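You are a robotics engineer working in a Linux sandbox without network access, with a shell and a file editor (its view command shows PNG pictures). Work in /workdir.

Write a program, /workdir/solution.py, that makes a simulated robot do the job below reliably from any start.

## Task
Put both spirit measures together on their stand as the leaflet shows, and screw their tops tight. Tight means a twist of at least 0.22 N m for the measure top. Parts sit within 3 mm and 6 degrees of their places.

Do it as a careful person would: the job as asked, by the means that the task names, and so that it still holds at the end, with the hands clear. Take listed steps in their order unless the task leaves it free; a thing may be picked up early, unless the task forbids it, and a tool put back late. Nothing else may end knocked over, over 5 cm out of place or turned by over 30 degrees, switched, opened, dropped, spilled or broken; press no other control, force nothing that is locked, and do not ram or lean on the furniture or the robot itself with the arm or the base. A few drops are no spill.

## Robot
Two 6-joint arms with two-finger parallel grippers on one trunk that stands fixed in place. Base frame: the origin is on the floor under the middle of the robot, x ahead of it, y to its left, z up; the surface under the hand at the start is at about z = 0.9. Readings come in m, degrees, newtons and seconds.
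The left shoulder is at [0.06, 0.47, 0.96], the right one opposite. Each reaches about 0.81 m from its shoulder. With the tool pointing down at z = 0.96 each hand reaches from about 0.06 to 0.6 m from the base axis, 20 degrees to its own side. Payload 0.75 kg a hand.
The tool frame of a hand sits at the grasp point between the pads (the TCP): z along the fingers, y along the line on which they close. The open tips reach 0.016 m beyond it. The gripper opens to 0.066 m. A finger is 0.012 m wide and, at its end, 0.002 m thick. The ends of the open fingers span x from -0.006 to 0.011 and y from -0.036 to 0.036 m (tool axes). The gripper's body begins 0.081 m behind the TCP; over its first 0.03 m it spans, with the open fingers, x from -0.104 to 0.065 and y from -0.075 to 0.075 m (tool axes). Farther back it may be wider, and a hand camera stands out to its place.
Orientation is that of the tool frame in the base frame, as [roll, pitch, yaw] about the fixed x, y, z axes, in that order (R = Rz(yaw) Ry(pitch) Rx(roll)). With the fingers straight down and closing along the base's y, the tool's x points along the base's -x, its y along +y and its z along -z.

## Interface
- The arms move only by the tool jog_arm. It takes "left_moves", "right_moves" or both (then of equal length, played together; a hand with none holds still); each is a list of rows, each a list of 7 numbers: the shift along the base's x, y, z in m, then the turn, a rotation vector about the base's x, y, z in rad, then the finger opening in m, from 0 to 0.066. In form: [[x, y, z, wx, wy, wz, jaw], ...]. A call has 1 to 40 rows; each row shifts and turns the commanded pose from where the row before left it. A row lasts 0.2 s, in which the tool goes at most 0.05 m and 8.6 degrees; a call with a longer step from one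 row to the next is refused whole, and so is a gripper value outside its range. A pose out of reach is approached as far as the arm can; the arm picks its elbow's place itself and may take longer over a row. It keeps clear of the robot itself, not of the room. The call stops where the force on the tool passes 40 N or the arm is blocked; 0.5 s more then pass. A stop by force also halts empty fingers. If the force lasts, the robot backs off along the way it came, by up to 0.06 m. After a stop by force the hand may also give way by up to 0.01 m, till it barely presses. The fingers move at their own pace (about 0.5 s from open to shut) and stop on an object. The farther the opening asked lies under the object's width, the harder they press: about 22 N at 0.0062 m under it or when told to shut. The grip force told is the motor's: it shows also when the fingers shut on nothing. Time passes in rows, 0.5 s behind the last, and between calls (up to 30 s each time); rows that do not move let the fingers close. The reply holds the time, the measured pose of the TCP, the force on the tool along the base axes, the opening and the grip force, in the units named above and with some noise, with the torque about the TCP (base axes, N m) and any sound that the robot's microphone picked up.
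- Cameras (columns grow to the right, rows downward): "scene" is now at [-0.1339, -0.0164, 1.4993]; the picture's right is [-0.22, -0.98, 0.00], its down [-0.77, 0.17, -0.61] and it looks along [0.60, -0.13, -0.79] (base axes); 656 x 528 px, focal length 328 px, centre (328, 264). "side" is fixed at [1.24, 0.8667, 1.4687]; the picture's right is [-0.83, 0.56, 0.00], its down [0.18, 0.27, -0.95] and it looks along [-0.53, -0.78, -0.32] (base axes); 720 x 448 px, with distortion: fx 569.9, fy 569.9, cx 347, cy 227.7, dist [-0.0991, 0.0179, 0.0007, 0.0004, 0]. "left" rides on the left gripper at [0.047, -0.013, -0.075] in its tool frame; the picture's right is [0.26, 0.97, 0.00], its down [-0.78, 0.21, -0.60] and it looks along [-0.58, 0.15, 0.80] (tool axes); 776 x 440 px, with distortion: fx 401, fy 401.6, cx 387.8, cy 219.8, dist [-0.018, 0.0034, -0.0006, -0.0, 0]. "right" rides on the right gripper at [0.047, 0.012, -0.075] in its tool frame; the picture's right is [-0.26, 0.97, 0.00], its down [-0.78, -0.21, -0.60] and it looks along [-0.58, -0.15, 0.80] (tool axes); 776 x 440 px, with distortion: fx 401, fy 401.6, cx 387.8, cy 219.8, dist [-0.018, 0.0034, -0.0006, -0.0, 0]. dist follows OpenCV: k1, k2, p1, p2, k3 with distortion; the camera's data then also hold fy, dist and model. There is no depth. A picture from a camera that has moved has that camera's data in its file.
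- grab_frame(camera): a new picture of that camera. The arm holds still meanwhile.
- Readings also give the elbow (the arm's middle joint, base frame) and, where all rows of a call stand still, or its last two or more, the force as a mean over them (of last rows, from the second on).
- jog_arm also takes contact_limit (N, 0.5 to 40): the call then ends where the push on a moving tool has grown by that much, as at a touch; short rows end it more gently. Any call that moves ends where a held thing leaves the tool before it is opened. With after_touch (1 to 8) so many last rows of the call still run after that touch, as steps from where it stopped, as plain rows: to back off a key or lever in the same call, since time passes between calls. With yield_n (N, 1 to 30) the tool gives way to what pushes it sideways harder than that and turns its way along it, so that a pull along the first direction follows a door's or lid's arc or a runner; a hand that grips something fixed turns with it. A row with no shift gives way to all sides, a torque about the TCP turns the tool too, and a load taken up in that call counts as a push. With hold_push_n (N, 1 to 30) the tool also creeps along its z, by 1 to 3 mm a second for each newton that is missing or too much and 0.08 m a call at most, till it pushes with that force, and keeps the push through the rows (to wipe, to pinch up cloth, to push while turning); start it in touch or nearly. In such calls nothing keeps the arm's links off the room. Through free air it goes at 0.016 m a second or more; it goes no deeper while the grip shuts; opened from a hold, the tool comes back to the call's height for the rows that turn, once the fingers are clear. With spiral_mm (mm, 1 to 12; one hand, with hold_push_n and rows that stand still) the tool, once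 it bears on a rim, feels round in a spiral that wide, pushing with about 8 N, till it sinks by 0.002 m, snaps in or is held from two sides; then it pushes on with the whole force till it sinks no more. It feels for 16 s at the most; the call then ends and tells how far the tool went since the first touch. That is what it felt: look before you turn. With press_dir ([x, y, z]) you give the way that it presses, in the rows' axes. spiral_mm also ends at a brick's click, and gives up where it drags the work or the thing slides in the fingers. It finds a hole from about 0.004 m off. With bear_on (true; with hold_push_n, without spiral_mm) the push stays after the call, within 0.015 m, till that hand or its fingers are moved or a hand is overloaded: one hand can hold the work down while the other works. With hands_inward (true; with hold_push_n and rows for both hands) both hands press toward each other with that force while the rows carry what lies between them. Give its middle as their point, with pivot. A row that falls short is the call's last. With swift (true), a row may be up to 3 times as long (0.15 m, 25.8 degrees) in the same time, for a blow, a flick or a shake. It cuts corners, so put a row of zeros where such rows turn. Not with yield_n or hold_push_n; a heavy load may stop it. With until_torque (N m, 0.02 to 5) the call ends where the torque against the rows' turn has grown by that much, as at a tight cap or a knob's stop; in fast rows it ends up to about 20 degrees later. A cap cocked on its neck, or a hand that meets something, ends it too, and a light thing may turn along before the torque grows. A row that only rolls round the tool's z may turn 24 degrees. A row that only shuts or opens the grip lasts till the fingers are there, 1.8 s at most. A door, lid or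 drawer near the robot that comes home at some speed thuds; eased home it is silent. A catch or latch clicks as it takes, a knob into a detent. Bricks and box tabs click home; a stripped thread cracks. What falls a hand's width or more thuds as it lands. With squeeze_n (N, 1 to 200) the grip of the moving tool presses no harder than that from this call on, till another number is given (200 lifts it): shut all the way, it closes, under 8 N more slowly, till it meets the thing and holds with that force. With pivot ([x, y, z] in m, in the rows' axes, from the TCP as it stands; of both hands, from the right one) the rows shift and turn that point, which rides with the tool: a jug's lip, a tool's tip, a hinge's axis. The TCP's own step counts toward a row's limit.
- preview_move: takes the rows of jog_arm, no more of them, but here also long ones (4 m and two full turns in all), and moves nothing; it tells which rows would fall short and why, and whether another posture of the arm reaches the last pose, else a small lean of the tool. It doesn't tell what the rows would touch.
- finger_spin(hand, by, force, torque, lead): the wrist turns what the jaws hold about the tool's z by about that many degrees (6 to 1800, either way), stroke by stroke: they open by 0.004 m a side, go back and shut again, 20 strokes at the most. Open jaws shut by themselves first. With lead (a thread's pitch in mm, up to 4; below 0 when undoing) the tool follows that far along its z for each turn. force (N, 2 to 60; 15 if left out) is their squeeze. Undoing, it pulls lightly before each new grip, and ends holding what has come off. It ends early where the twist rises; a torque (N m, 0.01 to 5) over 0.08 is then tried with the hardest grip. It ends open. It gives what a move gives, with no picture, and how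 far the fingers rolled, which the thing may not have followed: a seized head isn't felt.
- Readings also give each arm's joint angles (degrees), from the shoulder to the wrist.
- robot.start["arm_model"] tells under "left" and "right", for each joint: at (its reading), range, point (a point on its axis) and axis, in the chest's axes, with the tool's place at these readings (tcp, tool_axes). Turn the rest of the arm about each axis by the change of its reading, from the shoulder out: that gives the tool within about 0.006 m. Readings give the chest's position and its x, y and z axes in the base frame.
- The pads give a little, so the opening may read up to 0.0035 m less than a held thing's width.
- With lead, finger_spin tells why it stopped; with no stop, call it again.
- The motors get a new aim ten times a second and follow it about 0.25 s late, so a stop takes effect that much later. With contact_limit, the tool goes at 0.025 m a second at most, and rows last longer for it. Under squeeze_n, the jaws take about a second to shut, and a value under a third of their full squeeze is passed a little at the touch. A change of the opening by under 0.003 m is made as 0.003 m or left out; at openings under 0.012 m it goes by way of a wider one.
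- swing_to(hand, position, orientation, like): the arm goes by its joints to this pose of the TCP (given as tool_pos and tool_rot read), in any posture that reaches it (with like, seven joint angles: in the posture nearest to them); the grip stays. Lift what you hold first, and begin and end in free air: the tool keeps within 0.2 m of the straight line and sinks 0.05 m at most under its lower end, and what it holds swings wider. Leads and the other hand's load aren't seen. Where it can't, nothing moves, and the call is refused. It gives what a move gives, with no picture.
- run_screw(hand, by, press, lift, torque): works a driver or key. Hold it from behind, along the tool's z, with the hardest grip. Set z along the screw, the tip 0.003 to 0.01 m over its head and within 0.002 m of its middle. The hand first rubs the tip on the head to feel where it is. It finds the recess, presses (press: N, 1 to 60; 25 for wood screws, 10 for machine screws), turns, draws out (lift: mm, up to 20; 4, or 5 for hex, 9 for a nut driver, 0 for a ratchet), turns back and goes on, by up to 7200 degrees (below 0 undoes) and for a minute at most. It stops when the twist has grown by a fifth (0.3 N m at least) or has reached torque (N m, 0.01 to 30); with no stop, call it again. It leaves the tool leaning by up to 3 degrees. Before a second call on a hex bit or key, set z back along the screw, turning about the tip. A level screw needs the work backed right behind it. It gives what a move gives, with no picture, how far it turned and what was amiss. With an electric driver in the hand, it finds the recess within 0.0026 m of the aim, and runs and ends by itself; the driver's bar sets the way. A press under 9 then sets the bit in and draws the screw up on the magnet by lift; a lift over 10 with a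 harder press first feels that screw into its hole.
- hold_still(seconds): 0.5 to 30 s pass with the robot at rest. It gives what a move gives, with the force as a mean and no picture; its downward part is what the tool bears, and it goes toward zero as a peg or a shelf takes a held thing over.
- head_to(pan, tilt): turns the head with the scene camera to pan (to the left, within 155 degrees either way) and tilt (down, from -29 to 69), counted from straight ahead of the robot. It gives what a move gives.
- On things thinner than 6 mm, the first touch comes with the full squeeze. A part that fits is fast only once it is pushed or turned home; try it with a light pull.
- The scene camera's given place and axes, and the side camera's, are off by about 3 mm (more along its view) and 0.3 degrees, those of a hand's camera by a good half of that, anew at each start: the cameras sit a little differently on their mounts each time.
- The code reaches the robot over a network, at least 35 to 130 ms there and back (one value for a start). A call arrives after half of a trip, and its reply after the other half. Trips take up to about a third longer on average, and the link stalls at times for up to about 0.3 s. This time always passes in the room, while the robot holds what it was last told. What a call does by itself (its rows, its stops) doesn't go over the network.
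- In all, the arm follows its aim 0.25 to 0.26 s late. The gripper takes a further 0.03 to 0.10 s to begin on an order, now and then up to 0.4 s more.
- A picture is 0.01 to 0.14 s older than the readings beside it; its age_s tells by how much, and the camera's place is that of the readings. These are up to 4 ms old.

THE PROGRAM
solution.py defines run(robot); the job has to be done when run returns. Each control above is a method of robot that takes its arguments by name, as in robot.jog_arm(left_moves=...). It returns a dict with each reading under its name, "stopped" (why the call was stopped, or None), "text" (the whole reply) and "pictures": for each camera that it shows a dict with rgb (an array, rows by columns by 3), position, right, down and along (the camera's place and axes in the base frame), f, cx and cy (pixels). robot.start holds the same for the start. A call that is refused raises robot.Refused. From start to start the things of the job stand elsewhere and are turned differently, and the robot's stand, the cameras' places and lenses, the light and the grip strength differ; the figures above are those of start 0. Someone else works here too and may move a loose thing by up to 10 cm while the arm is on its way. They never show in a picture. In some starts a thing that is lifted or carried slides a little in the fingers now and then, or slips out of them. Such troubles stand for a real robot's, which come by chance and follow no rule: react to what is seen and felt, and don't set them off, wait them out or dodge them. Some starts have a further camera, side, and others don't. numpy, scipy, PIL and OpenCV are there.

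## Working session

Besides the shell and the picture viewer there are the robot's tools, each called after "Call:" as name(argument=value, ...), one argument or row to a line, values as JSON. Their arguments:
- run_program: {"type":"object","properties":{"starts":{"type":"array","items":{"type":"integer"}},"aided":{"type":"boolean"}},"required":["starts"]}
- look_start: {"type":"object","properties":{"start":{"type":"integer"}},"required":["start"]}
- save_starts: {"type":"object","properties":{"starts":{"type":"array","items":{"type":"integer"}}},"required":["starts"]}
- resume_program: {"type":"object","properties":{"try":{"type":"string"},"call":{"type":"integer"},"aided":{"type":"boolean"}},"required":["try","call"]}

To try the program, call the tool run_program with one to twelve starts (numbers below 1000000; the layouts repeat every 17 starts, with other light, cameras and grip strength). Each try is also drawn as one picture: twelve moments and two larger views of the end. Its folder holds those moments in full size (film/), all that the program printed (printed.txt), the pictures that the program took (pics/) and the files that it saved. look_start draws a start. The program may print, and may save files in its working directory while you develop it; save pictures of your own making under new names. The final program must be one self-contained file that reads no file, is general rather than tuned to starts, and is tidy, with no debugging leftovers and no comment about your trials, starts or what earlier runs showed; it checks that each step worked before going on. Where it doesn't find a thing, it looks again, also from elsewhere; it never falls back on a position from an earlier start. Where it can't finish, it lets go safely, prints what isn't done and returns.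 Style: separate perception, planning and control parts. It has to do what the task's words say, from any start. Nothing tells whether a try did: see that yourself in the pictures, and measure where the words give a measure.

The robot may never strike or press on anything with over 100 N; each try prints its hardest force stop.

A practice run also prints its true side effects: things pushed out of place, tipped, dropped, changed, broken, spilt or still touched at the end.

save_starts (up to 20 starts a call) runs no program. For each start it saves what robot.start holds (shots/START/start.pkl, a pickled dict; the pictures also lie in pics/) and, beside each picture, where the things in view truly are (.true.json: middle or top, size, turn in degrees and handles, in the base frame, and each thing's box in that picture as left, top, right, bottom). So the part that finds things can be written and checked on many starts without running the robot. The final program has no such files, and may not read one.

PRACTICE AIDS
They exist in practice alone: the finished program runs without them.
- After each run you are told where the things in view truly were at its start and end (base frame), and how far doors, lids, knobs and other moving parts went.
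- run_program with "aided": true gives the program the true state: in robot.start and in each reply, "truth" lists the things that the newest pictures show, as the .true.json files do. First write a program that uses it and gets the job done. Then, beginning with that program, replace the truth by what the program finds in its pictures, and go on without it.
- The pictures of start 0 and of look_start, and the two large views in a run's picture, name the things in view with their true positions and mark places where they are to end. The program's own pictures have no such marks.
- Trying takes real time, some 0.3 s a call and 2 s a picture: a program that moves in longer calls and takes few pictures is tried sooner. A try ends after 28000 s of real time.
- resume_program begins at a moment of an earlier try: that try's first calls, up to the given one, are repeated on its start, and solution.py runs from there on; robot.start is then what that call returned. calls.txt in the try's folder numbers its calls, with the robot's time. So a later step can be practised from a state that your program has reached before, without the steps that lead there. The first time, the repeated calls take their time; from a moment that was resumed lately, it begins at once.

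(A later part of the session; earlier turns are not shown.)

Call:
run_program(
  starts=[168,169,170,171,172,173,174,175,176,177,178,179],
)

```text
start 168: the program ran to its end; ended at 1604 s after 772 calls; force stops 0; side effects: none; picture: runs/043_start168/film.png
truly, at the start (base frame, m): measure stand middle [0.452, 0.132, 0.976], turned 77.0 degrees; push bar middle [0.365, -0.101, 0.906], turned -131.0 degrees; spring middle [0.494, 0.351, 0.909], turned -4.0 degrees; valve body middle [0.43, -0.188, 0.913], turned -94.0 degrees; seal ring middle [0.513, -0.371, 0.915], turned -106.0 degrees; plunger middle [0.308, 0.249, 0.91], turned 88.0 degrees; short chamber middle [0.41, 0.279, 0.921], turned -151.0 degrees; cork collar middle [0.339, -0.226, 0.91], turned -21.0 degrees; push bar middle [0.329, 0.158, 0.906], turned 106.0 degrees; spring middle [0.529, 0.303, 0.909], turned 42.0 degrees; valve body middle [0.44, -0.09, 0.913], turned 178.0 degrees; seal ring middle [0.493, -0.443, 0.915], turned -106.0 degrees; plunger middle [0.429, -0.033, 0.91], turned 93.0 degrees; tall chamber middle [0.507, -0.187, 0.934], turned 125.0 degrees; cork collar middle [0.458, -0.305, 0.91], turned 115.0 degrees; measure top middle [0.35, -0.3, 0.918], turned -178.0 degrees
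truly, at the end (base frame, m): measure stand middle [0.395, -0.212, 0.976], turned 83.0 degrees; push bar middle [0.388, -0.263, 0.928], turned -95.0 degrees; spring middle [0.401, -0.16, 0.943], turned -80.0 degrees; valve body middle [0.401, -0.16, 0.966], turned 162.0 degrees; seal ring middle [0.388, -0.264, 0.969], turned -117.0 degrees; plunger middle [0.401, -0.16, 0.989], turned 71.0 degrees; short chamber middle [0.388, -0.263, 0.993], turned 120.0 degrees; cork collar middle [0.401, -0.16, 1.063], turned -68.0 degrees; push bar middle [0.401, -0.16, 0.928], turned 86.0 degrees; spring middle [0.388, -0.263, 0.943], turned 0.0 degrees; valve body middle [0.389, -0.263, 0.966], turned -156.0 degrees; seal ring middle [0.4, -0.161, 0.969], turned -139.0 degrees; plunger middle [0.388, -0.263, 0.989], turned 110.0 degrees; tall chamber middle [0.401, -0.161, 1.006], turned 132.0 degrees; cork collar middle [0.389, -0.263, 1.037], turned 33.0 degrees; measure top middle [0.389, -0.263, 1.032], turned 159.0 degrees
Both measures are put together and their tops are tight.

start 169: the program ran to its end; ended at 1304 s after 628 calls; force stops 0; side effects: none; picture: runs/043_start169/film.png
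truly, at the start (base frame, m): measure stand middle [0.378, -0.004, 0.976], turned -95.0 degrees; push bar middle [0.39, 0.159, 0.906], turned -150.0 degrees; spring middle [0.301, -0.091, 0.909], turned -141.0 degrees; valve body middle [0.468, -0.177, 0.913], turned -174.0 degrees; seal ring middle [0.408, -0.371, 0.915], turned -81.0 degrees; plunger middle [0.354, 0.221, 0.91], turned -151.0 degrees; short chamber middle [0.349, 0.358, 0.921], turned -116.0 degrees; cork collar middle [0.386, -0.571, 0.91], turned -113.0 degrees; push bar middle [0.377, -0.253, 0.906], turned 145.0 degrees; spring middle [0.3, 0.044, 0.909], turned -107.0 degrees; valve body middle [0.304, -0.462, 0.913], turned -67.0 degrees; seal ring middle [0.419, -0.446, 0.915], turned -81.0 degrees; plunger middle [0.34, 0.281, 0.91], turned -170.0 degrees; tall chamber middle [0.359, -0.182, 0.934], turned 87.0 degrees; cork collar middle [0.283, -0.227, 0.91], turned -107.0 degrees; measure top middle [0.289, -0.547, 0.918], turned -135.0 degrees
truly, at the end (base frame, m): measure stand middle [0.367, -0.152, 0.976], turned -91.0 degrees; push bar middle [0.368, -0.099, 0.928], turned -93.0 degrees; spring middle [0.369, -0.1, 0.943], turned -132.0 degrees; valve body middle [0.367, -0.203, 0.966], turned -149.0 degrees; seal ring middle [0.369, -0.1, 0.969], turned -131.0 degrees; plunger middle [0.368, -0.099, 0.989], turned 173.0 degrees; short chamber middle [0.369, -0.1, 0.993], turned -157.0 degrees; cork collar middle [0.369, -0.099, 1.037], turned -20.0 degrees; push bar middle [0.367, -0.203, 0.928], turned -93.0 degrees; spring middle [0.366, -0.204, 0.943], turned -136.0 degrees; valve body middle [0.368, -0.1, 0.966], turned -22.0 degrees; seal ring middle [0.367, -0.203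, 0.969], turned 46.0 degrees; plunger middle [0.366, -0.203, 0.989], turned 145.0 degrees; tall chamber middle [0.367, -0.203, 1.006], turned 84.0 degrees; cork collar middle [0.367, -0.203, 1.063], turned -105.0 degrees; measure top middle [0.366, -0.204, 1.058], turned -107.0 degrees
Both measures are put together and their tops are tight.

start 170: the program ran to its end; ended at 1204 s after 601 calls; force stops 0; side effects: none; picture: runs/043_start170/film.png
truly, at the start (base frame, m): measure stand middle [0.395, -0.03, 0.976], turned -90.0 degrees; push bar middle [0.273, -0.088, 0.906], turned 91.0 degrees; spring middle [0.292, 0.034, 0.909], turned -45.0 degrees; valve body middle [0.406, -0.275, 0.913], turned 10.0 degrees; seal ring middle [0.446, -0.445, 0.915], turned -83.0 degrees; plunger middle [0.331, -0.056, 0.91], turned -19.0 degrees; short chamber middle [0.373, 0.24, 0.921], turned -84.0 degrees; cork collar middle [0.421, -0.34, 0.91], turned 56.0 degrees; push bar middle [0.295, 0.147, 0.906], turned 103.0 degrees; spring middle [0.458, -0.049, 0.909], turned 164.0 degrees; valve body middle [0.3, -0.445, 0.913], turned 28.0 degrees; seal ring middle [0.455, -0.52, 0.915], turned -83.0 degrees; plunger middle [0.375, 0.136, 0.91], turned 156.0 degrees; tall chamber middle [0.318, -0.314, 0.934], turned -174.0 degrees; cork collar middle [0.373, -0.537, 0.91], turned 13.0 degrees; measure top middle [0.321, -0.196, 0.918], turned 18.0 degrees
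truly, at the end (base frame, m): measure stand middle [0.347, -0.137, 0.976], turned -106.0 degrees; push bar middle [0.332, -0.187, 0.928], turned 77.0 degrees; spring middle [0.363, -0.088, 0.943], turned -58.0 degrees; valve body middle [0.362, -0.088, 0.966], turned 26.0 degrees; seal ring middle [0.333, -0.187, 0.969], turned 44.0 degrees; plunger middle [0.362, -0.087, 0.989], turned -31.0 degrees; short chamber middle [0.362, -0.087, 0.993], turned -118.0 degrees; cork collar middle [0.362, -0.088, 1.037], turned 89.0 degrees; push bar middle [0.362, -0.087, 0.928], turned 71.0 degrees; spring middle [0.332, -0.187, 0.943], turned 132.0 degrees; valve body middle [0.333, -0.187, 0.966], turned 66.0 degrees; seal ring middle [0.362, -0.088, 0.969], turned 43.0 degrees; plunger middle [0.333, -0.187, 0.989], turned 118.0 degrees; tall chamber middle [0.333, -0.186, 1.006], turned -161.0 degrees; cork collar middle [0.332, -0.187, 1.063], turned 74.0 degrees; measure top middle [0.362, -0.087, 1.032], turned 112.0 degrees
Both measures are put together and their tops are tight.

start 171: the program ran to its end; ended at 1454 s after 721 calls; force stops 0; side effects: none; picture: runs/043_start171/film.png
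truly, at the start (base frame, m): measure stand middle [0.408, 0.075, 0.976], turned -93.0 degrees; push bar middle [0.471, -0.092, 0.906], turned 142.0 degrees; spring middle [0.324, 0.171, 0.909], turned 9.0 degrees; valve body middle [0.511, -0.578, 0.913], turned 144.0 degrees; seal ring middle [0.516, -0.387, 0.915], turned -88.0 degrees; plunger middle [0.5, 0.266, 0.91], turned 158.0 degrees; short chamber middle [0.493, 0.209, 0.921], turned -34.0 degrees; cork collar middle [0.386, -0.159, 0.91], turned 99.0 degrees; push bar middle [0.311, 0.063, 0.906], turned -72.0 degrees; spring middle [0.347, 0.317, 0.909], turned 36.0 degrees; valve body middle [0.336, -0.431, 0.913], turned -58.0 degrees; seal ring middle [0.519, -0.462, 0.915], turned -88.0 degrees; plunger middle [0.423, 0.347, 0.91], turned 165.0 degrees; tall chamber middle [0.415, -0.325, 0.934], turned -42.0 degrees; cork collar middle [0.383, -0.233, 0.91], turned 25.0 degrees; measure top middle [0.333, -0.351, 0.918], turned -49.0 degrees
truly, at the end (base frame, m): measure stand middle [0.378, -0.154, 0.976], turned -92.0 degrees; push bar middle [0.376, -0.206, 0.928], turned 89.0 degrees; spring middle [0.381, -0.102, 0.943], turned -42.0 degrees; valve body middle [0.376, -0.206, 0.966], turned -141.0 degrees; seal ring middle [0.381, -0.102, 0.969], turned -132.0 degrees; plunger middle [0.38, -0.102, 0.989], turned 142.0 degrees; short chamber middle [0.381, -0.103, 0.993], turned -45.0 degrees; cork collar middle [0.38, -0.102, 1.037], turned 49.0 degrees; push bar middle [0.381, -0.102, 0.928], turned -94.0 degrees; spring middle [0.376, -0.207, 0.943], turned 2.0 degrees; valve body middle [0.381, -0.102, 0.966], turned -23.0 degrees; seal ring middle [0.376, -0.207, 0.969], turned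 39.0 degrees; plunger middle [0.376, -0.206, 0.989], turned 147.0 degrees; tall chamber middle [0.376, -0.206, 1.006], turned -24.0 degrees; cork collar middle [0.377, -0.206, 1.063], turned 4.0 degrees; measure top middle [0.381, -0.102, 1.032], turned -97.0 degrees
Both measures are put together and their tops are tight.

start 172: the program ran to its end; ended at 1267 s after 620 calls; force stops 0; side effects: none; picture: runs/043_start172/film.png
truly, at the start (base frame, m): measure stand middle [0.395, -0.045, 0.976], turned -91.0 degrees; push bar middle [0.283, 0.136, 0.906], turned -87.0 degrees; spring middle [0.272, 0.224, 0.909], turned -25.0 degrees; valve body middle [0.289, -0.119, 0.913], turned 124.0 degrees; seal ring middle [0.392, -0.407, 0.915], turned -98.0 degrees; plunger middle [0.415, 0.317, 0.91], turned 98.0 degrees; short chamber middle [0.364, 0.113, 0.921], turned 38.0 degrees; cork collar middle [0.476, -0.493, 0.91], turned 11.0 degrees; push bar middle [0.346, 0.231, 0.906], turned 144.0 degrees; spring middle [0.31, 0.038, 0.909], turned -104.0 degrees; valve body middle [0.333, -0.215, 0.913], turned 150.0 degrees; seal ring middle [0.381, -0.482, 0.915], turned -98.0 degrees; plunger middle [0.415, 0.401, 0.91], turned 81.0 degrees; tall chamber middle [0.451, -0.306, 0.934], turned -97.0 degrees; cork collar middle [0.275, -0.239, 0.91], turned 97.0 degrees; measure top middle [0.297, -0.344, 0.918], turned 135.0 degrees
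truly, at the end (base frame, m): measure stand middle [0.391, -0.162, 0.976], turned -92.0 degrees; push bar middle [0.393, -0.11, 0.928], turned -93.0 degrees; spring middle [0.389, -0.214, 0.943], turned -68.0 degrees; valve body middle [0.389, -0.215, 0.966], turned 109.0 degrees; seal ring middle [0.393, -0.111, 0.969], turned -134.0 degrees; plunger middle [0.393, -0.11, 0.989], turned 45.0 degrees; short chamber middle [0.394, -0.11, 0.993], turned 5.0 degrees; cork collar middle [0.393, -0.111, 1.037], turned 48.0 degrees; push bar middle [0.389, -0.214, 0.928], turned -92.0 degrees; spring middle [0.394, -0.111, 0.943], turned -120.0 degrees; valve body middle [0.393, -0.11, 0.966], turned 153.0 degrees; seal ring middle [0.389, -0.214, 0.969], turned -143.0 degrees; plunger middle [0.389, -0.214, 0.989], turned 5.0 degrees; tall chamber middle [0.39, -0.215, 1.006], turned -82.0 degrees; cork collar middle [0.388, -0.214, 1.063], turned 87.0 degrees; measure top middle [0.393, -0.111, 1.032], turned 93.0 degrees
Both measures are put together and their tops are tight.

start 173: the program ran to its end; ended at 744 s after 374 calls; force stops 4, the hardest at 46 N; side effects: ms spring0 is still touched; picture: runs/043_start173/film.png
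truly, at the start (base frame, m): measure stand middle [0.56, 0.067, 0.976], turned -82.0 degrees; push bar middle [0.577, 0.421, 0.906], turned 13.0 degrees; spring middle [0.478, 0.063, 0.909], turned -160.0 degrees; valve body middle [0.636, -0.435, 0.913], turned -163.0 degrees; seal ring middle [0.537, -0.32, 0.915], turned -103.0 degrees; plunger middle [0.425, -0.079, 0.91], turned 97.0 degrees; short chamber middle [0.496, 0.212, 0.921], turned 78.0 degrees; cork collar middle [0.441, -0.168, 0.91], turned -172.0 degrees; push bar middle [0.428, 0.118, 0.906], turned -77.0 degrees; spring middle [0.479, 0.12, 0.909], turned 3.0 degrees; valve body middle [0.434, -0.23, 0.913], turned 3.0 degrees; seal ring middle [0.519, -0.393, 0.915], turned -103.0 degrees; plunger middle [0.523, 0.303, 0.91], turned -34.0 degrees; tall chamber middle [0.599, -0.174, 0.934], turned 106.0 degrees; cork collar middle [0.424, -0.371, 0.91], turned 165.0 degrees; measure top middle [0.492, -0.474, 0.918], turned -101.0 degrees
truly, at the end (base frame, m): measure stand middle [0.48, -0.039, 0.976], turned -111.0 degrees; push bar middle [0.545, 0.053, 0.906], turned -60.0 degrees; spring middle [0.253, 0.473, 1.143], turned -151.0 degrees; valve body middle [0.636, -0.435, 0.913], turned -163.0 degrees; seal ring middle [0.537, -0.32, 0.915], turned -103.0 degrees; plunger middle [0.436, -0.274, 0.91], turned 135.0 degrees; short chamber middle [0.496, 0.212, 0.921], turned 78.0 degrees; cork collar middle [0.387, -0.115, 0.91], turned -124.0 degrees; push bar middle [0.498, 0.01, 0.928], turned -74.0 degrees; spring middle [0.455, 0.149, 0.909], turned 1.0 degrees; valve body middle [0.6, -0.371, 0.913], turned -20.0 degrees; seal ring middle [0.519, -0.393, 0.915], turned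 -103.0 degrees; plunger middle [0.523, 0.303, 0.91], turned -34.0 degrees; tall chamber middle [0.602, -0.259, 0.934], turned 99.0 degrees; cork collar middle [0.46, -0.419, 0.91], turned 153.0 degrees; measure top middle [0.492, -0.474, 0.918], turned -101.0 degrees
Cannot finish: no push bar can be brought to the 50 ml rod
Not done: push bar on the 50 ml rod, spring on the 25 ml rod, spring on the 50 ml rod, valve body on the 25 ml rod, valve body on the 50 ml rod, seal ring on the 25 ml rod, seal ring on the 50 ml rod, plunger on the 25 ml rod, plunger on the 50 ml rod, short chamber on the 25 ml rod, tall chamber on the 50 ml rod, measure top on the 25 ml rod, measure top on the 50 ml rod, cork collar on the 25 ml rod, cork collar on the 50 ml rod

start 174: the program ran to its end; ended at 1335 s after 680 calls; force stops 0; side effects: none; picture: runs/043_start174/film.png
truly, at the start (base frame, m): measure stand middle [0.393, 0.022, 0.976], turned 101.0 degrees; push bar middle [0.29, -0.003, 0.906], turned 107.0 degrees; spring middle [0.303, 0.281, 0.909], turned 26.0 degrees; valve body middle [0.288, -0.38, 0.913], turned 178.0 degrees; seal ring middle [0.469, -0.411, 0.915], turned -76.0 degrees; plunger middle [0.267, 0.135, 0.91], turned -117.0 degrees; short chamber middle [0.385, 0.299, 0.921], turned 102.0 degrees; cork collar middle [0.352, -0.513, 0.91], turned 37.0 degrees; push bar middle [0.327, -0.261, 0.906], turned 132.0 degrees; spring middle [0.327, 0.225, 0.909], turned -14.0 degrees; valve body middle [0.438, -0.179, 0.913], turned 65.0 degrees; seal ring middle [0.486, -0.484, 0.915], turned -76.0 degrees; plunger middle [0.326, 0.165, 0.91], turned -125.0 degrees; tall chamber middle [0.357, -0.15, 0.934], turned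 163.0 degrees; cork collar middle [0.251, -0.483, 0.91], turned 35.0 degrees; measure top middle [0.499, -0.572, 0.918], turned -51.0 degrees
truly, at the end (base frame, m): measure stand middle [0.345, -0.16, 0.976], turned 89.0 degrees; push bar middle [0.346, -0.108, 0.928], turned 88.0 degrees; spring middle [0.346, -0.109, 0.943], turned -46.0 degrees; valve body middle [0.346, -0.109, 0.966], turned -151.0 degrees; seal ring middle [0.347, -0.109, 0.969], turned 49.0 degrees; plunger middle [0.345, -0.213, 0.989], turned -143.0 degrees; short chamber middle [0.345, -0.212, 0.993], turned 43.0 degrees; cork collar middle [0.346, -0.108, 1.063], turned 90.0 degrees; push bar middle [0.345, -0.212, 0.928], turned -91.0 degrees; spring middle [0.345, -0.212, 0.943], turned -68.0 degrees; valve body middle [0.344, -0.213, 0.966], turned 74.0 degrees; seal ring middle [0.345, -0.212, 0.969], turned 42.0 degrees; plunger middle [0.347, -0.109, 0.989], turned -155.0 degrees; tall chamber middle [0.347, -0.109, 1.006], turned 107.0 degrees; cork collar middle [0.345, -0.213, 1.037], turned 81.0 degrees; measure top middle [0.346, -0.108, 1.058], turned -28.0 degrees
Both measures are put together and their tops are tight.

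start 175: the program ran to its end; ended at 1368 s after 688 calls; force stops 0; side effects: none; picture: runs/043_start175/film.png
truly, at the start (base frame, m): measure stand middle [0.459, -0.036, 0.976], turned -95.0 degrees; push bar middle [0.351, 0.01, 0.906], turned -100.0 degrees; spring middle [0.43, 0.219, 0.909], turned -159.0 degrees; valve body middle [0.444, -0.32, 0.913], turned -130.0 degrees; seal ring middle [0.437, -0.394, 0.915], turned -107.0 degrees; plunger middle [0.34, 0.262, 0.91], turned -130.0 degrees; short chamber middle [0.349, 0.142, 0.921], turned -89.0 degrees; cork collar middle [0.482, -0.541, 0.91], turned 32.0 degrees; push bar middle [0.363, -0.19, 0.906], turned 83.0 degrees; spring middle [0.343, -0.058, 0.909], turned -2.0 degrees; valve body middle [0.519, -0.479, 0.913], turned -104.0 degrees; seal ring middle [0.415, -0.466, 0.915], turned -107.0 degrees; plunger middle [0.497, 0.289, 0.91], turned 98.0 degrees; tall chamber middle [0.33, -0.37, 0.934], turned 10.0 degrees; cork collar middle [0.436, -0.595, 0.91], turned -31.0 degrees; measure top middle [0.48, -0.213, 0.918], turned 116.0 degrees
truly, at the end (base frame, m): measure stand middle [0.402, -0.179, 0.976], turned -99.0 degrees; push bar middle [0.411, -0.127, 0.928], turned -100.0 degrees; spring middle [0.394, -0.23, 0.943], turned 147.0 degrees; valve body middle [0.411, -0.127, 0.966], turned -104.0 degrees; seal ring middle [0.411, -0.127, 0.969], turned -135.0 degrees; plunger middle [0.411, -0.127, 0.989], turned -170.0 degrees; short chamber middle [0.411, -0.127, 0.993], turned -115.0 degrees; cork collar middle [0.411, -0.127, 1.037], turned 83.0 degrees; push bar middle [0.394, -0.23, 0.928], turned 83.0 degrees; spring middle [0.411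, -0.127, 0.943], turned -26.0 degrees; valve body middle [0.394, -0.23, 0.966], turned -67.0 degrees; seal ring middle [0.394, -0.23, 0.969], turned -142.0 degrees; plunger middle [0.394, -0.23, 0.989], turned 37.0 degrees; tall chamber middle [0.395, -0.23, 1.006], turned 27.0 degrees; cork collar middle [0.394, -0.23, 1.063], turned 25.0 degrees; measure top middle [0.411, -0.127, 1.032], turned 118.0 degrees
Both measures are put together and their tops are tight.

start 176: the program ran to its end; ended at 1303 s after 629 calls; force stops 0; side effects: none; picture: runs/043_start176/film.png
truly, at the start (base frame, m): measure stand middle [0.387, 0.065, 0.976], turned -86.0 degrees; push bar middle [0.273, 0.044, 0.906], turned 67.0 degrees; spring middle [0.337, 0.279, 0.909], turned 91.0 degrees; valve body middle [0.455, -0.525, 0.913], turned 45.0 degrees; seal ring middle [0.409, -0.351, 0.915], turned -96.0 degrees; plunger middle [0.349, -0.068, 0.91], turned 1.0 degrees; short chamber middle [0.29, 0.256, 0.921], turned 81.0 degrees; cork collar middle [0.271, -0.526, 0.91], turned 22.0 degrees; push bar middle [0.426, 0.216, 0.906], turned -38.0 degrees; spring middle [0.304, 0.174, 0.909], turned 97.0 degrees; valve body middle [0.325, -0.297, 0.913], turned 76.0 degrees; seal ring middle [0.402, -0.426, 0.915], turned -96.0 degrees; plunger middle [0.449, 0.303, 0.91], turned 14.0 degrees; tall chamber middle [0.277, -0.056, 0.934], turned -116.0 degrees; cork collar middle [0.269, -0.293, 0.91], turned -72.0 degrees; measure top middle [0.355, -0.503, 0.918], turned -93.0 degrees
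truly, at the end (base frame, m): measure stand middle [0.36, -0.145, 0.976], turned -88.0 degrees; push bar middle [0.358, -0.093, 0.928], turned 80.0 degrees; spring middle [0.362, -0.196, 0.943], turned 8.0 degrees; valve body middle [0.362, -0.197, 0.966], turned 97.0 degrees; seal ring middle [0.358, -0.093, 0.969], turned -128.0 degrees; plunger middle [0.357, -0.093, 0.989], turned -19.0 degrees; short chamber middle [0.358, -0.092, 0.993], turned 94.0 degrees; cork collar middle [0.362, -0.197, 1.063], turned 78.0 degrees; push bar middle [0.362, -0.196, 0.928], turned -86.0 degrees; spring middle [0.358, -0.093, 0.943], turned 29.0 degrees; valve body middle [0.358, -0.093, 0.966], turned 93.0 degrees; seal ring middle [0.362, -0.197, 0.969], turned -137.0 degrees; plunger middle [0.362, -0.197, 0.989], turned -19.0 degrees; tall chamber middle [0.362, -0.196, 1.006], turned -120.0 degrees; cork collar middle [0.358, -0.093, 1.037], turned -58.0 degrees; measure top middle [0.362, -0.197, 1.058], turned -60.0 degrees
Both measures are put together and their tops are tight.

start 177: the program ran to its end; ended at 1368 s after 646 calls; force stops 0; side effects: none; picture: runs/043_start177/film.png
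truly, at the start (base frame, m): measure stand middle [0.407, -0.019, 0.976], turned -91.0 degrees; push bar middle [0.387, 0.135, 0.906], turned -166.0 degrees; spring middle [0.448, 0.189, 0.909], turned 46.0 degrees; valve body middle [0.382, -0.418, 0.913], turned -172.0 degrees; seal ring middle [0.473, -0.437, 0.915], turned -83.0 degrees; plunger middle [0.279, 0.325, 0.91], turned 152.0 degrees; short chamber middle [0.392, 0.355, 0.921], turned 40.0 degrees; cork collar middle [0.284, -0.354, 0.91], turned 48.0 degrees; push bar middle [0.309, -0.08, 0.906], turned -43.0 degrees; spring middle [0.313, 0.182, 0.909], turned 78.0 degrees; valve body middle [0.403, -0.218, 0.913], turned 13.0 degrees; seal ring middle [0.482, -0.511, 0.915], turned -83.0 degrees; plunger middle [0.386, 0.238, 0.91], turned -18.0 degrees; tall chamber middle [0.286, -0.556, 0.934], turned 17.0 degrees; cork collar middle [0.277, -0.442, 0.91], turned -160.0 degrees; measure top middle [0.435, -0.302, 0.918], turned -129.0 degrees
truly, at the end (base frame, m): measure stand middle [0.336, -0.138, 0.976], turned -105.0 degrees; push bar middle [0.323, -0.188, 0.928], turned -108.0 degrees; spring middle [0.351, -0.088, 0.943], turned 19.0 degrees; valve body middle [0.35, -0.088, 0.966], turned -133.0 degrees; seal ring middle [0.322, -0.188, 0.969], turned 47.0 degrees; plunger middle [0.323, -0.188, 0.989], turned -174.0 degrees; short chamber middle [0.35, -0.089, 0.993], turned -9.0 degrees; cork collar middle [0.35, -0.087, 1.037], turned 74.0 degrees; push bar middle [0.35, -0.088, 0.928], turned -102.0 degrees; spring middle [0.323, -0.188, 0.943], turned 108.0 degrees; valve body middle [0.323, -0.188, 0.966], turned 42.0 degrees; seal ring middle [0.35, -0.088, 0.969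], turned 46.0 degrees; plunger middle [0.35, -0.088, 0.989], turned -49.0 degrees; tall chamber middle [0.323, -0.187, 1.006], turned 85.0 degrees; cork collar middle [0.323, -0.188, 1.063], turned -134.0 degrees; measure top middle [0.323, -0.188, 1.058], turned -126.0 degrees
Both measures are put together and their tops are tight.

start 178: the program ran to its end; ended at 1368 s after 647 calls; force stops 0; side effects: none; picture: runs/043_start178/film.png
truly, at the start (base frame, m): measure stand middle [0.421, -0.024, 0.976], turned 93.0 degrees; push bar middle [0.309, 0.153, 0.906], turned -86.0 degrees; spring middle [0.34, 0.081, 0.909], turned 93.0 degrees; valve body middle [0.433, -0.282, 0.913], turned 5.0 degrees; seal ring middle [0.45, -0.46, 0.915], turned -104.0 degrees; plunger middle [0.418, 0.171, 0.91], turned 26.0 degrees; short chamber middle [0.312, 0.296, 0.921], turned 152.0 degrees; cork collar middle [0.456, -0.358, 0.91], turned 167.0 degrees; push bar middle [0.33, -0.011, 0.906], turned 125.0 degrees; spring middle [0.362, 0.151, 0.909], turned 37.0 degrees; valve body middle [0.282, -0.591, 0.913], turned -17.0 degrees; seal ring middle [0.432, -0.533, 0.915], turned -104.0 degrees; plunger middle [0.398, -0.175, 0.91], turned 51.0 degrees; tall chamber middle [0.471, -0.61, 0.934], turned 5.0 degrees; cork collar middle [0.346, -0.176, 0.91], turned 177.0 degrees; measure top middle [0.305, -0.288, 0.918], turned 70.0 degrees
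truly, at the end (base frame, m): measure stand middle [0.412, -0.222, 0.976], turned 92.0 degrees; push bar middle [0.411, -0.17, 0.928], turned -90.0 degrees; spring middle [0.414, -0.274, 0.943], turned 63.0 degrees; valve body middle [0.414, -0.274, 0.966], turned 2.0 degrees; seal ring middle [0.414, -0.275, 0.969], turned -152.0 degrees; plunger middle [0.411, -0.17, 0.989], turned -12.0 degrees; short chamber middle [0.414, -0.274, 0.993], turned 93.0 degrees; cork collar middle [0.414, -0.274, 1.037], turned 136.0 degrees; push bar middle [0.414, -0.274, 0.928], turned 93.0 degrees; spring middle [0.41, -0.171, 0.943], turned -6.0 degrees; valve body middle [0.411, -0.171, 0.966], turned 118.0 degrees; seal ring middle [0.41, -0.171, 0.969], turned -78.0 degrees; plunger middle [0.414, -0.274, 0.989], turned 32.0 degrees; tall chamber middle [0.41, -0.171, 1.006], turned 65.0 degrees; cork collar middle [0.411, -0.17, 1.063], turned -175.0 degrees; measure top middle [0.414, -0.274, 1.032], turned 47.0 degrees
Both measures are put together and their tops are tight.

start 179: the program ran to its end; ended at 417 s after 205 calls; force stops 0; side effects: none; picture: runs/043_start179/film.png
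truly, at the start (base frame, m): measure stand middle [0.383, 0.025, 0.976], turned -97.0 degrees; push bar middle [0.287, 0.024, 0.906], turned -69.0 degrees; spring middle [0.389, 0.223, 0.909], turned 119.0 degrees; valve body middle [0.361, -0.375, 0.913], turned -96.0 degrees; seal ring middle [0.451, -0.419, 0.915], turned -85.0 degrees; plunger middle [0.405, 0.366, 0.91], turned -78.0 degrees; short chamber middle [0.33, 0.203, 0.921], turned -126.0 degrees; cork collar middle [0.442, -0.604, 0.91], turned -88.0 degrees; push bar middle [0.439, -0.156, 0.906], turned 85.0 degrees; spring middle [0.395, 0.308, 0.909], turned -84.0 degrees; valve body middle [0.282, -0.417, 0.913], turned -1.0 degrees; seal ring middle [0.458, -0.494, 0.915], turned -85.0 degrees; plunger middle [0.455, -0.009, 0.91], turned 179.0 degrees; tall chamber middle [0.314, -0.142, 0.934], turned 142.0 degrees; cork collar middle [0.392, -0.17, 0.91], turned -90.0 degrees; measure top middle [0.313, -0.215, 0.918], turned 74.0 degrees
truly, at the end (base frame, m): measure stand middle [0.371, -0.16, 0.976], turned -90.0 degrees; push bar middle [0.37, -0.108, 0.928], turned -90.0 degrees; spring middle [0.389, 0.223, 0.909], turned 119.0 degrees; valve body middle [0.361, -0.375, 0.913], turned -96.0 degrees; seal ring middle [0.451, -0.419, 0.915], turned -85.0 degrees; plunger middle [0.405, 0.366, 0.91], turned -78.0 degrees; short chamber middle [0.33, 0.203, 0.921], turned -126.0 degrees; cork collar middle [0.442, -0.604, 0.91], turned -88.0 degrees; push bar middle [0.439, -0.156, 0.906], turned 85.0 degrees; spring middle [0.395, 0.308, 0.909], turned -84.0 degrees; valve body middle [0.282, -0.417, 0.913], turned -1.0 degrees; seal ring middle [0.458, -0.494, 0.915], turned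 -85.0 degrees; plunger middle [0.455, -0.009, 0.91], turned 179.0 degrees; tall chamber middle [0.29, -0.131, 0.934], turned 134.0 degrees; cork collar middle [0.294, -0.321, 0.91], turned -102.0 degrees; measure top middle [0.428, -0.323, 0.918], turned 54.0 degrees
Cannot finish: no push bar can be brought to the 50 ml rod
Not done: push bar on the 50 ml rod, spring on the 25 ml rod, spring on the 50 ml rod, valve body on the 25 ml rod, valve body on the 50 ml rod, seal ring on the 25 ml rod, seal ring on the 50 ml rod, plunger on the 25 ml rod, plunger on the 50 ml rod, short chamber on the 25 ml rod, tall chamber on the 50 ml rod, measure top on the 25 ml rod, measure top on the 50 ml rod, cork collar on the 25 ml rod, cork collar on the 50 ml rod
```

```bash
cd /workdir; F='reach\|  held\|  see\|roll\|grip \|stand 2'; sed -n 1,140p runs/043_start176/log.txt | grep -v "$F" | cut -c1-130 | awk 'NR<62'; echo; grep -v "$F" runs/043_start179/log.txt | cut -c1-130
```

```text
  33    68   discover 14 15 doubt [('spring', array([296.6, 161.5])), ('spring', array([343.4, 275.9])), ('spring', array([415.4, 
  33    68   discover 14 [] doubt [('spring', array([337.5, 279.1])), ('spring', array([413.5, -30.4]))]
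  36   103   discover 1 ['spring'] doubt []
  36   103   cups [array([546.4, 450.6]), array([ 549.2, -151.1])]
  36   103 survey 16 [386.   64.  274.4] cpu 89
  36   103 == push bar 25 ml
  36   103 pick push bar left [272.   43.4] [-13.6  20. ]
  56   145   rim 126 [ 0.5 -0.   4.8] -> [ 0.2  0.4 -6.7]
  60   151   rim 52 [-0.5 -0.4  2.4] -> [-0.  -0.  -8.4]
  61   153   let go [-0.1  0.1 24. ] gap 23.0
  65   159   seat 1.16 [-0.4 -0.4 -0.6  0.5  0.9  0.7] []
  65   159 == bring
  65   159 pick plunger right [348.5 -69.6] [15. 20.]
  79   187   let go z 0.4 gap 12.8
  81   189   down [ 269.7 -119.2]
  81   189 drag right 50 ml [ -21.6 -118.     0. ]
  93   213   dragged [ -20.4 -111.6 -364.4]
  93   213 drag right 50 ml [   0.8 -100.     0. ]
 105   236   dragged [ -2.1 -98.4   0.9]
 105   236 == push bar 50 ml
 105   236 pick push bar left [425.5 215.5] [-2.5 10. ]
 125   272   let go z 0.9 gap 23.4
 128   275   down [371.7  38.5]
 128   275 pick push bar right [371.7  38.5] [31.1 30. ]
 148   323   rim 152 [0.6 0.1 3.2] -> [ 0.8  0.6 -9.8]
 153   333   ~ 3s dz -10.6 stopped in row 2 (right hand): it sank and bears again, or is held from two sides; the commanded pose i
 153   333   rim 52 [-0.1  0.5  5.2] -> [  0.4   0.3 -13.8]
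 154   335   let go [ 0.5  0.1 21.9] gap 23.4
 158   342   seat 1.11 [ 0.5 -0.1 -0.   0.2 -0.4  1.2] []
 158   342 == push bar 25 ml
 160   345   seat 1.16 [ 0.1 -0.6 -0.5  0.5 -1.2 -1.1] []
 160   345 == push bar 50 ml
 162   348   seat 1.10 [ 0.4 -0.3 -0.1  0.2 -0.6  1.1] []
 162   348 == spring 25 ml
 165   360 pick spring left [303.6 172.7] [45.3 35. ]
 181   388   rim 126 [-0.1  0.5  0. ] -> [  0.6   1.3 -12.7]
 185   412   ~ 18s dz -17.7 None ['the left tool went since the first touch: [-0.0005, -0.0001, -0.0003]']
 185   412   rim 52 [-0.5  0.1  7.8] -> [  1.    1.5 -18.8]
 185   412   let go [ 1.   1.5 33.2] gap 17.6
 190   419   seat 1.06 [-0.2  0.6  1.4 -1.3 -1.7 -0. ] []
 190   419 == spring 50 ml
 190   419 pick spring left [336.6 277.1] [29.9 10. ]
 203   445   let go z -0.5 gap 18.2
 206   448   down [292.   89.1]
 209   458 pick spring right [292.   89.1] [ 0. 30.]
 226   489   rim 152 [ 0.1 -0.5  3. ] -> [ 1.1  0.5 -9.9]
 231   505   ~ 9s dz -18.5 stopped in row 2 (right hand): it sank and bears again, or is held from two sides; the commanded pose i
 231   505   rim 52 [ 0.  -0.1  3.2] -> [  1.7  -1.7 -19.1]
 231   505   let go [ 1.7 -1.7 32.9] gap 17.6
 235   511   seat 1.11 [ 0.8 -2.4  6.   2.9  5.3 -0. ] []
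 237   514   seat 1.11 [-0.4 -0.5  0.9  3.5  2.5 -0. ] []
 237   514 == valve body 25 ml
 237   514 pick valve body right [ 324.4 -298.8] [ 0. 10.]
 252   541   rim 126 [0.3 0.2 5.9] -> [  0.3   0.2 -10.4]
 253   544   let go [ 0.6  0.3 55. ] gap 31.7
 257   550   seat 1.07 [-0.   0.1  1.2  0.7  0.5  0. ] []
 257   550 == valve body 50 ml
 257   550 pick valve body right [ 454.9 -526.8] [ 0. 10.]
 272   576   rim 152 [-0.   0.4  5.2] -> [ 0.3  0.5 -8.2]
 273   580   let go [ 0.7  0.3 53.1] gap 32.6
 277   586   seat 1.03 [ 0.  -0.   0.9  0.7  0.5  0. ] []

  33    68   discover 14 15 doubt [('cork collar', array([ 404.3, -172.5]))]
  33    68   discover 14 [] doubt [('cork collar', array([ 402.3, -170.1]))]
  35   103   discover 1 ['cork collar'] doubt []
  35   103   cups [array([553.8, 403.9]), array([ 561.1, -196.1])]
  35   103 survey 16 [389.5  25.7 263.5] cpu 81
  35   103 == push bar 25 ml
  35   103 pick push bar left [293.7  23.1] [12.6 20. ]
  53   147   rim 126 [-0.1  0.2  2.8] -> [ 0.   0.9 -7.1]
  57   158   ~ 5s dz -6.5 stopped in row 2 (left hand): it sank and bears again, or is held from two sides; the commanded pose is 
  57   158   rim 52 [0.1 0.5 3.2] -> [ 2.1 -0.1 -8.6]
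  59   161   let go [ 4.6  0.8 23.3] gap 20.6
  64   168   seat 1.16 [-0.8 -0.  -1.   0.6  0.7 18.4] []
  66   172   seat 1.15 [-0.8 -0.2 -0.8  0.3  0.3 18.2] []
  66   172 !! straighten left [-49.6  10. ]
  74   190   seat 1.17 [-0.2 -0.3 -0.7  0.8  0.8 -0. ] []
  74   190 == bring
  74   190 pick tall chamber right [ 323.4 -142.4] [ 0. 10.]
  77   202 !! Setback pick_up the part is not where it was
  77   202   draw back
  79   206 ?? search tall chamber
  81   210   discover 1 [] doubt []
  83   212   discover 1 ['tall chamber'] doubt []
  83   212    found after 2 [(array([270.9, -59.6,   0. ]), [1.0, 0.0])]
  83   212 pick measure top right [ 322.7 -215. ] [ 0. 10.]
  96   236   let go z 1.8 gap 42.3
  98   238   down [ 440.3 -320.6]
  98   238 pick cork collar right [ 400.9 -168.7] [ 0. 10.]
 111   260   let go z 2.7 gap 23.6
 113   262   down [ 308.7 -319.4]
 113   262 drag right 50 ml [ -17.1 -118.8    0. ]
 125   288   dragged [ -18.5 -115.6   -0.7]
 125   288 drag right 50 ml [ 15.8 -68.2   0. ]
 137   311   dragged [  7.8 -68.7   7.9]
 137   311 == push bar 50 ml
 137   311 pick tall chamber right [271.4 -59.3] [ 0. 10.]
 150   333   let go z 0.5 gap 39.7
 152   336   down [ 301.2 -128.6]
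 152   336 pick tall chamber right [ 301.2 -128.6] [ 0. 10.]
 168   358   let go z 0.6 gap 39.6
 170   361   down [ 299.2 -128.3]
 170   361 pick tall chamber right [ 299.2 -128.3] [ 0. 10.]
 185   382   let go z 1.0 gap 39.6
 187   385   down [ 300.2 -128.9]
 187   385 pick tall chamber right [ 300.2 -128.9] [ 0. 10.]
 202   406   let go z 0.8 gap 39.6
 204   409   down [ 300.1 -129.9]
 204   409 !! Stuck advance no push bar can be brought to the 50 ml rod
 205   417 end cpu 123
```

```bash
cd /workdir; F='reach\|  held\|roll\|grip '; grep -v "$F" runs/043_start173/log.txt | cut -c1-140
```

```text
  33    65   discover 14 14 doubt [('plunger', array([530.3, 305.8])), ('plunger', array([422.3, -77.3]))]
  33    65   discover 14 [] doubt [('plunger', array([522.9, 303.6])), ('plunger', array([419.1, -78.3]))]
  36   101   discover 1 ['plunger'] doubt []
  39   108   discover 1 ['plunger'] doubt []
  39   108   cups [array([ 692.7, -152.7]), array([700.5, 447.6])]
  39   108 survey 16 [555.5  65.6 277. ] cpu 90
  39   108 == push bar 25 ml
  39   108 pick push bar left [424.1 118. ] [ 2.7 35. ]
  42   126   see 0.98 (0.39) (0.30) [-2.   2.3  0.4] 
  44   130   see 0.99 (0.29) (0.30) [-0.3  0.4  0.8] 
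  51   140   stand 2mm sup 0.80 share 0.39 off 0.9 yaw 0.3
  60   154   rim 126 [0.7 1.2 6.2] -> [ 1.4  1.8 -5.8]
  66   165   ~ 3s dz -8.6 stopped in row 2 (left hand): it sank and bears again, or is held from two sides; the commanded pose is now th ['t
  66   165   rim 52 [-0.1  0.6  4. ] -> [ -1.    0.4 -11. ]
  67   167   let go [-1.   0.5 24.3] gap 23.3
  72   174   stand 2mm sup 0.81 share 0.93 off 1.3 yaw 0.1
  72   174   seat 1.11 [-0.6  0.  -0.3  0.9  0.9 -0.7] []
  72   174 == bring
  72   174 pick tall chamber right [ 592.5 -175.2] [ 0. 30.]
  75   186   see 1.11 (0.84) [-1.9 -1.2  1.3] 
  77   188   see 1.46 (0.09) [-0.6 -0.1  0.9] 
  90   206   let go z 1.5 gap 39.5
  93   210   down [ 593.2 -261.9]
  93   210 pick cork collar right [ 415.2 -372. ] [ 0. 10.]
  95   215   see 1.02 [-0.1 -0.1 -0. ] 
  97   217   see 0.99 [-0.2 -0.1  0.5] 
 106   228   let go z 0.8 gap 22.6
 108   231   down [ 450.3 -419.8]
 108   231 pick cork collar right [ 434.2 -168.1] [ 0. 10.]
 110   237   see 1.02 [ 0.  -0.2 -0.2] 
 112   239   see 0.96 [-0.1 -0.2  0. ] 
 121   251   let go z -0.4 gap 22.8
 124   254   down [ 411.3 -140.3]
 124   254 pick valve body right [ 425.6 -230.3] [ 0. 10.]
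 126   259   see 1.06 (0.64) [-0.3 -0.4  0.7] 
 128   261   see 1.06 (0.70) [-0.2 -0.3  0.8] 
 137   277   let go z 1.4 gap 31.6
 140   280   down [ 591.3 -369.7]
 140   280 pick measure top right [ 557.6 -100.9] [ 0. 30.]
 142   286   see 0.94 (0.44) [-0.9 -0.9  0.3] 
 144   288   see 0.85 (0.36) [-0.   0.3 -0.1] 
 154   306   let go z 1.9 gap 43.7
 157   310   down [ 560.1 -450.9]
 157   310 drag left 25 ml [ 10.8 -89.3   0. ]
 160   319   stand 2mm sup 0.78 share 0.95 off 0.4 yaw -0.0
 172   350   stand 2mm sup 0.81 share 0.97 off 3.3 yaw 2.5
 172   350   dragged [  12.3  -83.6 -359.8]
 172   350 drag right 50 ml [ -63.7 -101.7    0. ]
 174   352   stand 2mm sup 0.81 share 0.97 off 0.2 yaw -0.0
 185   373   stand 2mm sup 0.38 share 0.98 off 4.1 yaw 0.7
 185   373   stand 10mm sup 0.83 share 0.95 off 16.8 yaw 10.8
 185   373   dragged [-52.6 -99.1 -11.8]
 185   373 drag right 50 ml [ -64.  -101.5    0. ]
 187   375   stand 2mm sup 0.83 share 0.96 off 0.7 yaw 0.0
 198   398   stand 2mm sup 0.83 share 1.00 off 8.6 yaw 4.3
 198   398   dragged [ -57.2 -105.1  -11.6]
 198   398 drag right 50 ml [ -3.5 -29.8   0. ]
 200   400   stand 2mm sup 0.83 share 0.96 off 0.5 yaw 0.0
 211   420   stand 2mm sup 0.82 share 0.94 off 2.2 yaw 1.5
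 211   420   dragged [ -5.7 -34.2   4.2]
 211   420 == push bar 50 ml
 211   420 pick push bar left [577.7 420.2] [ 0.3 35. ]
 214   428   see 1.04 (0.24) (0.25) [-1.3  0.6  0.6] 
 216   430   see 1.09 (0.19) (0.20) [-3.   0.4  2.6] 
 226   448   let go z -0.3 gap 24.1
 229   452   down [519.8 -21.5]
 229   452 pick push bar right [519.8 -21.5] [-37.1  35. ]
 232   466   see 0.00 (0.00) (0.00) [0. 0. 0.] []
 232   466 !! Setback pick_up the part is not where it was
 232   466   draw back
 236   471 ?? search push bar
 238   474   discover 1 ['push bar'] doubt []
 238   474    found after 1 [(array([493.8,  19.2, 105.2]), [1.0, 0.0])]
 238   474 pick push bar right [493.8  19.2] [20.9 35. ]
 240   480   see 0.63 (0.47) (0.63) [-3.6  6.6  1.3] 
 242   485   see 0.00 (0.00) (0.00) [ 0.3  1.8 -0.9] []
 242   485 !! Setback pick_up the part is not where it was
 242   485   draw back
 245   490 ?? search push bar
 248   501   discover 1 ['push bar'] doubt []
 248   501    found after 1 [(array([539. ,  52.3, 119.7]), [1.0, 0.0])]
 248   501 pick push bar left [539.   52.3] [16.9 35. ]
 250   507   see 0.91 (0.32) (0.23) [-2.3  1.5  0.5] 
 252   510   see 0.96 (0.27) (0.30) [-0.4 -0.2  1. ] 
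 256   518 !! stop stopped in row 8 (left hand): the force on the tool passed its limit at 41 N (the readings are from 
 256   518   draw back
 261   529 pick spring left [474.  118.6] [ 0. 10.]
 263   545   see 0.90 (0.76) [-0.5  1.9  0.6] 
 265   548   see 0.96 (0.64) [-0.2  1.6  0. ] 
 274   560   let go z 0.0 gap 17.8
 277   564   down [450.9 149.8]
 277   564 pick spring left [471.5  63.1] [ 0. 20.]
 279   566   see 1.12 (0.80) [ 2.7  9.4 -0.7] 
 281   569   see 1.03 (0.73) [ 2.4 -0.6 -0.3] 
 290   582 !! stop stopped in row 7 (left hand): the force on the tool passed its limit at 46 N (the readings are from 
 290   582   draw back
 295   593 pick spring left [475.9  72.4] [ 0. 30.]
 297   605   see 1.02 (0.74) [ 0.1 -1.  -0.8] 
 299   608   see 0.91 (0.67) [ 0.2 -0.2 -0.5] 
 310   622 !! stop stopped in row 6 (left hand): the force on the tool passed its limit at 44 N (the readings are from 
 310   622   draw back
 315   633 pick spring left [475.5  72.2] [ 0. 20.]
 317   646   see 1.08 (0.73) [-0.2 -0.9 -0.9] 
 319   648   see 1.03 (0.65) [ 0.7 -0.  -0.8] 
 328   663 !! stop stopped in row 1 (left hand): the force on the tool passed its limit at 42 N (the readings are from 
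 329   664 !! close missed
 340   678 !! review: moved near [410. -20.]
 340   678 !! Setback set_down something has been moved near the hand
 340   678   draw back
 346   689   let go z -0.7 gap 16.9
 349   693   down [433.1  91.5]
 349   693 pick spring right [433.1  91.5] [ 0. 35.]
 352   706   see 0.16 (0.21) [-5.4  6.7  1.9] []
 352   706 !! Setback pick_up the part is not where it was
 352   706   draw back
 356   713 pick plunger right [402.  -62.3] [-15.  10.]
 358   717   see 0.94 (0.63) [ 0.9 -2.1 -0.4] 
 360   719   see 0.97 (0.67) [-0.5  0.1  0.3] 
 370   736   let go z -0.0 gap 12.8
 373   739   down [ 427.4 -275.5]
 373   739 !! Stuck advance no push bar can be brought to the 50 ml rod
 374   744 end cpu 165
```

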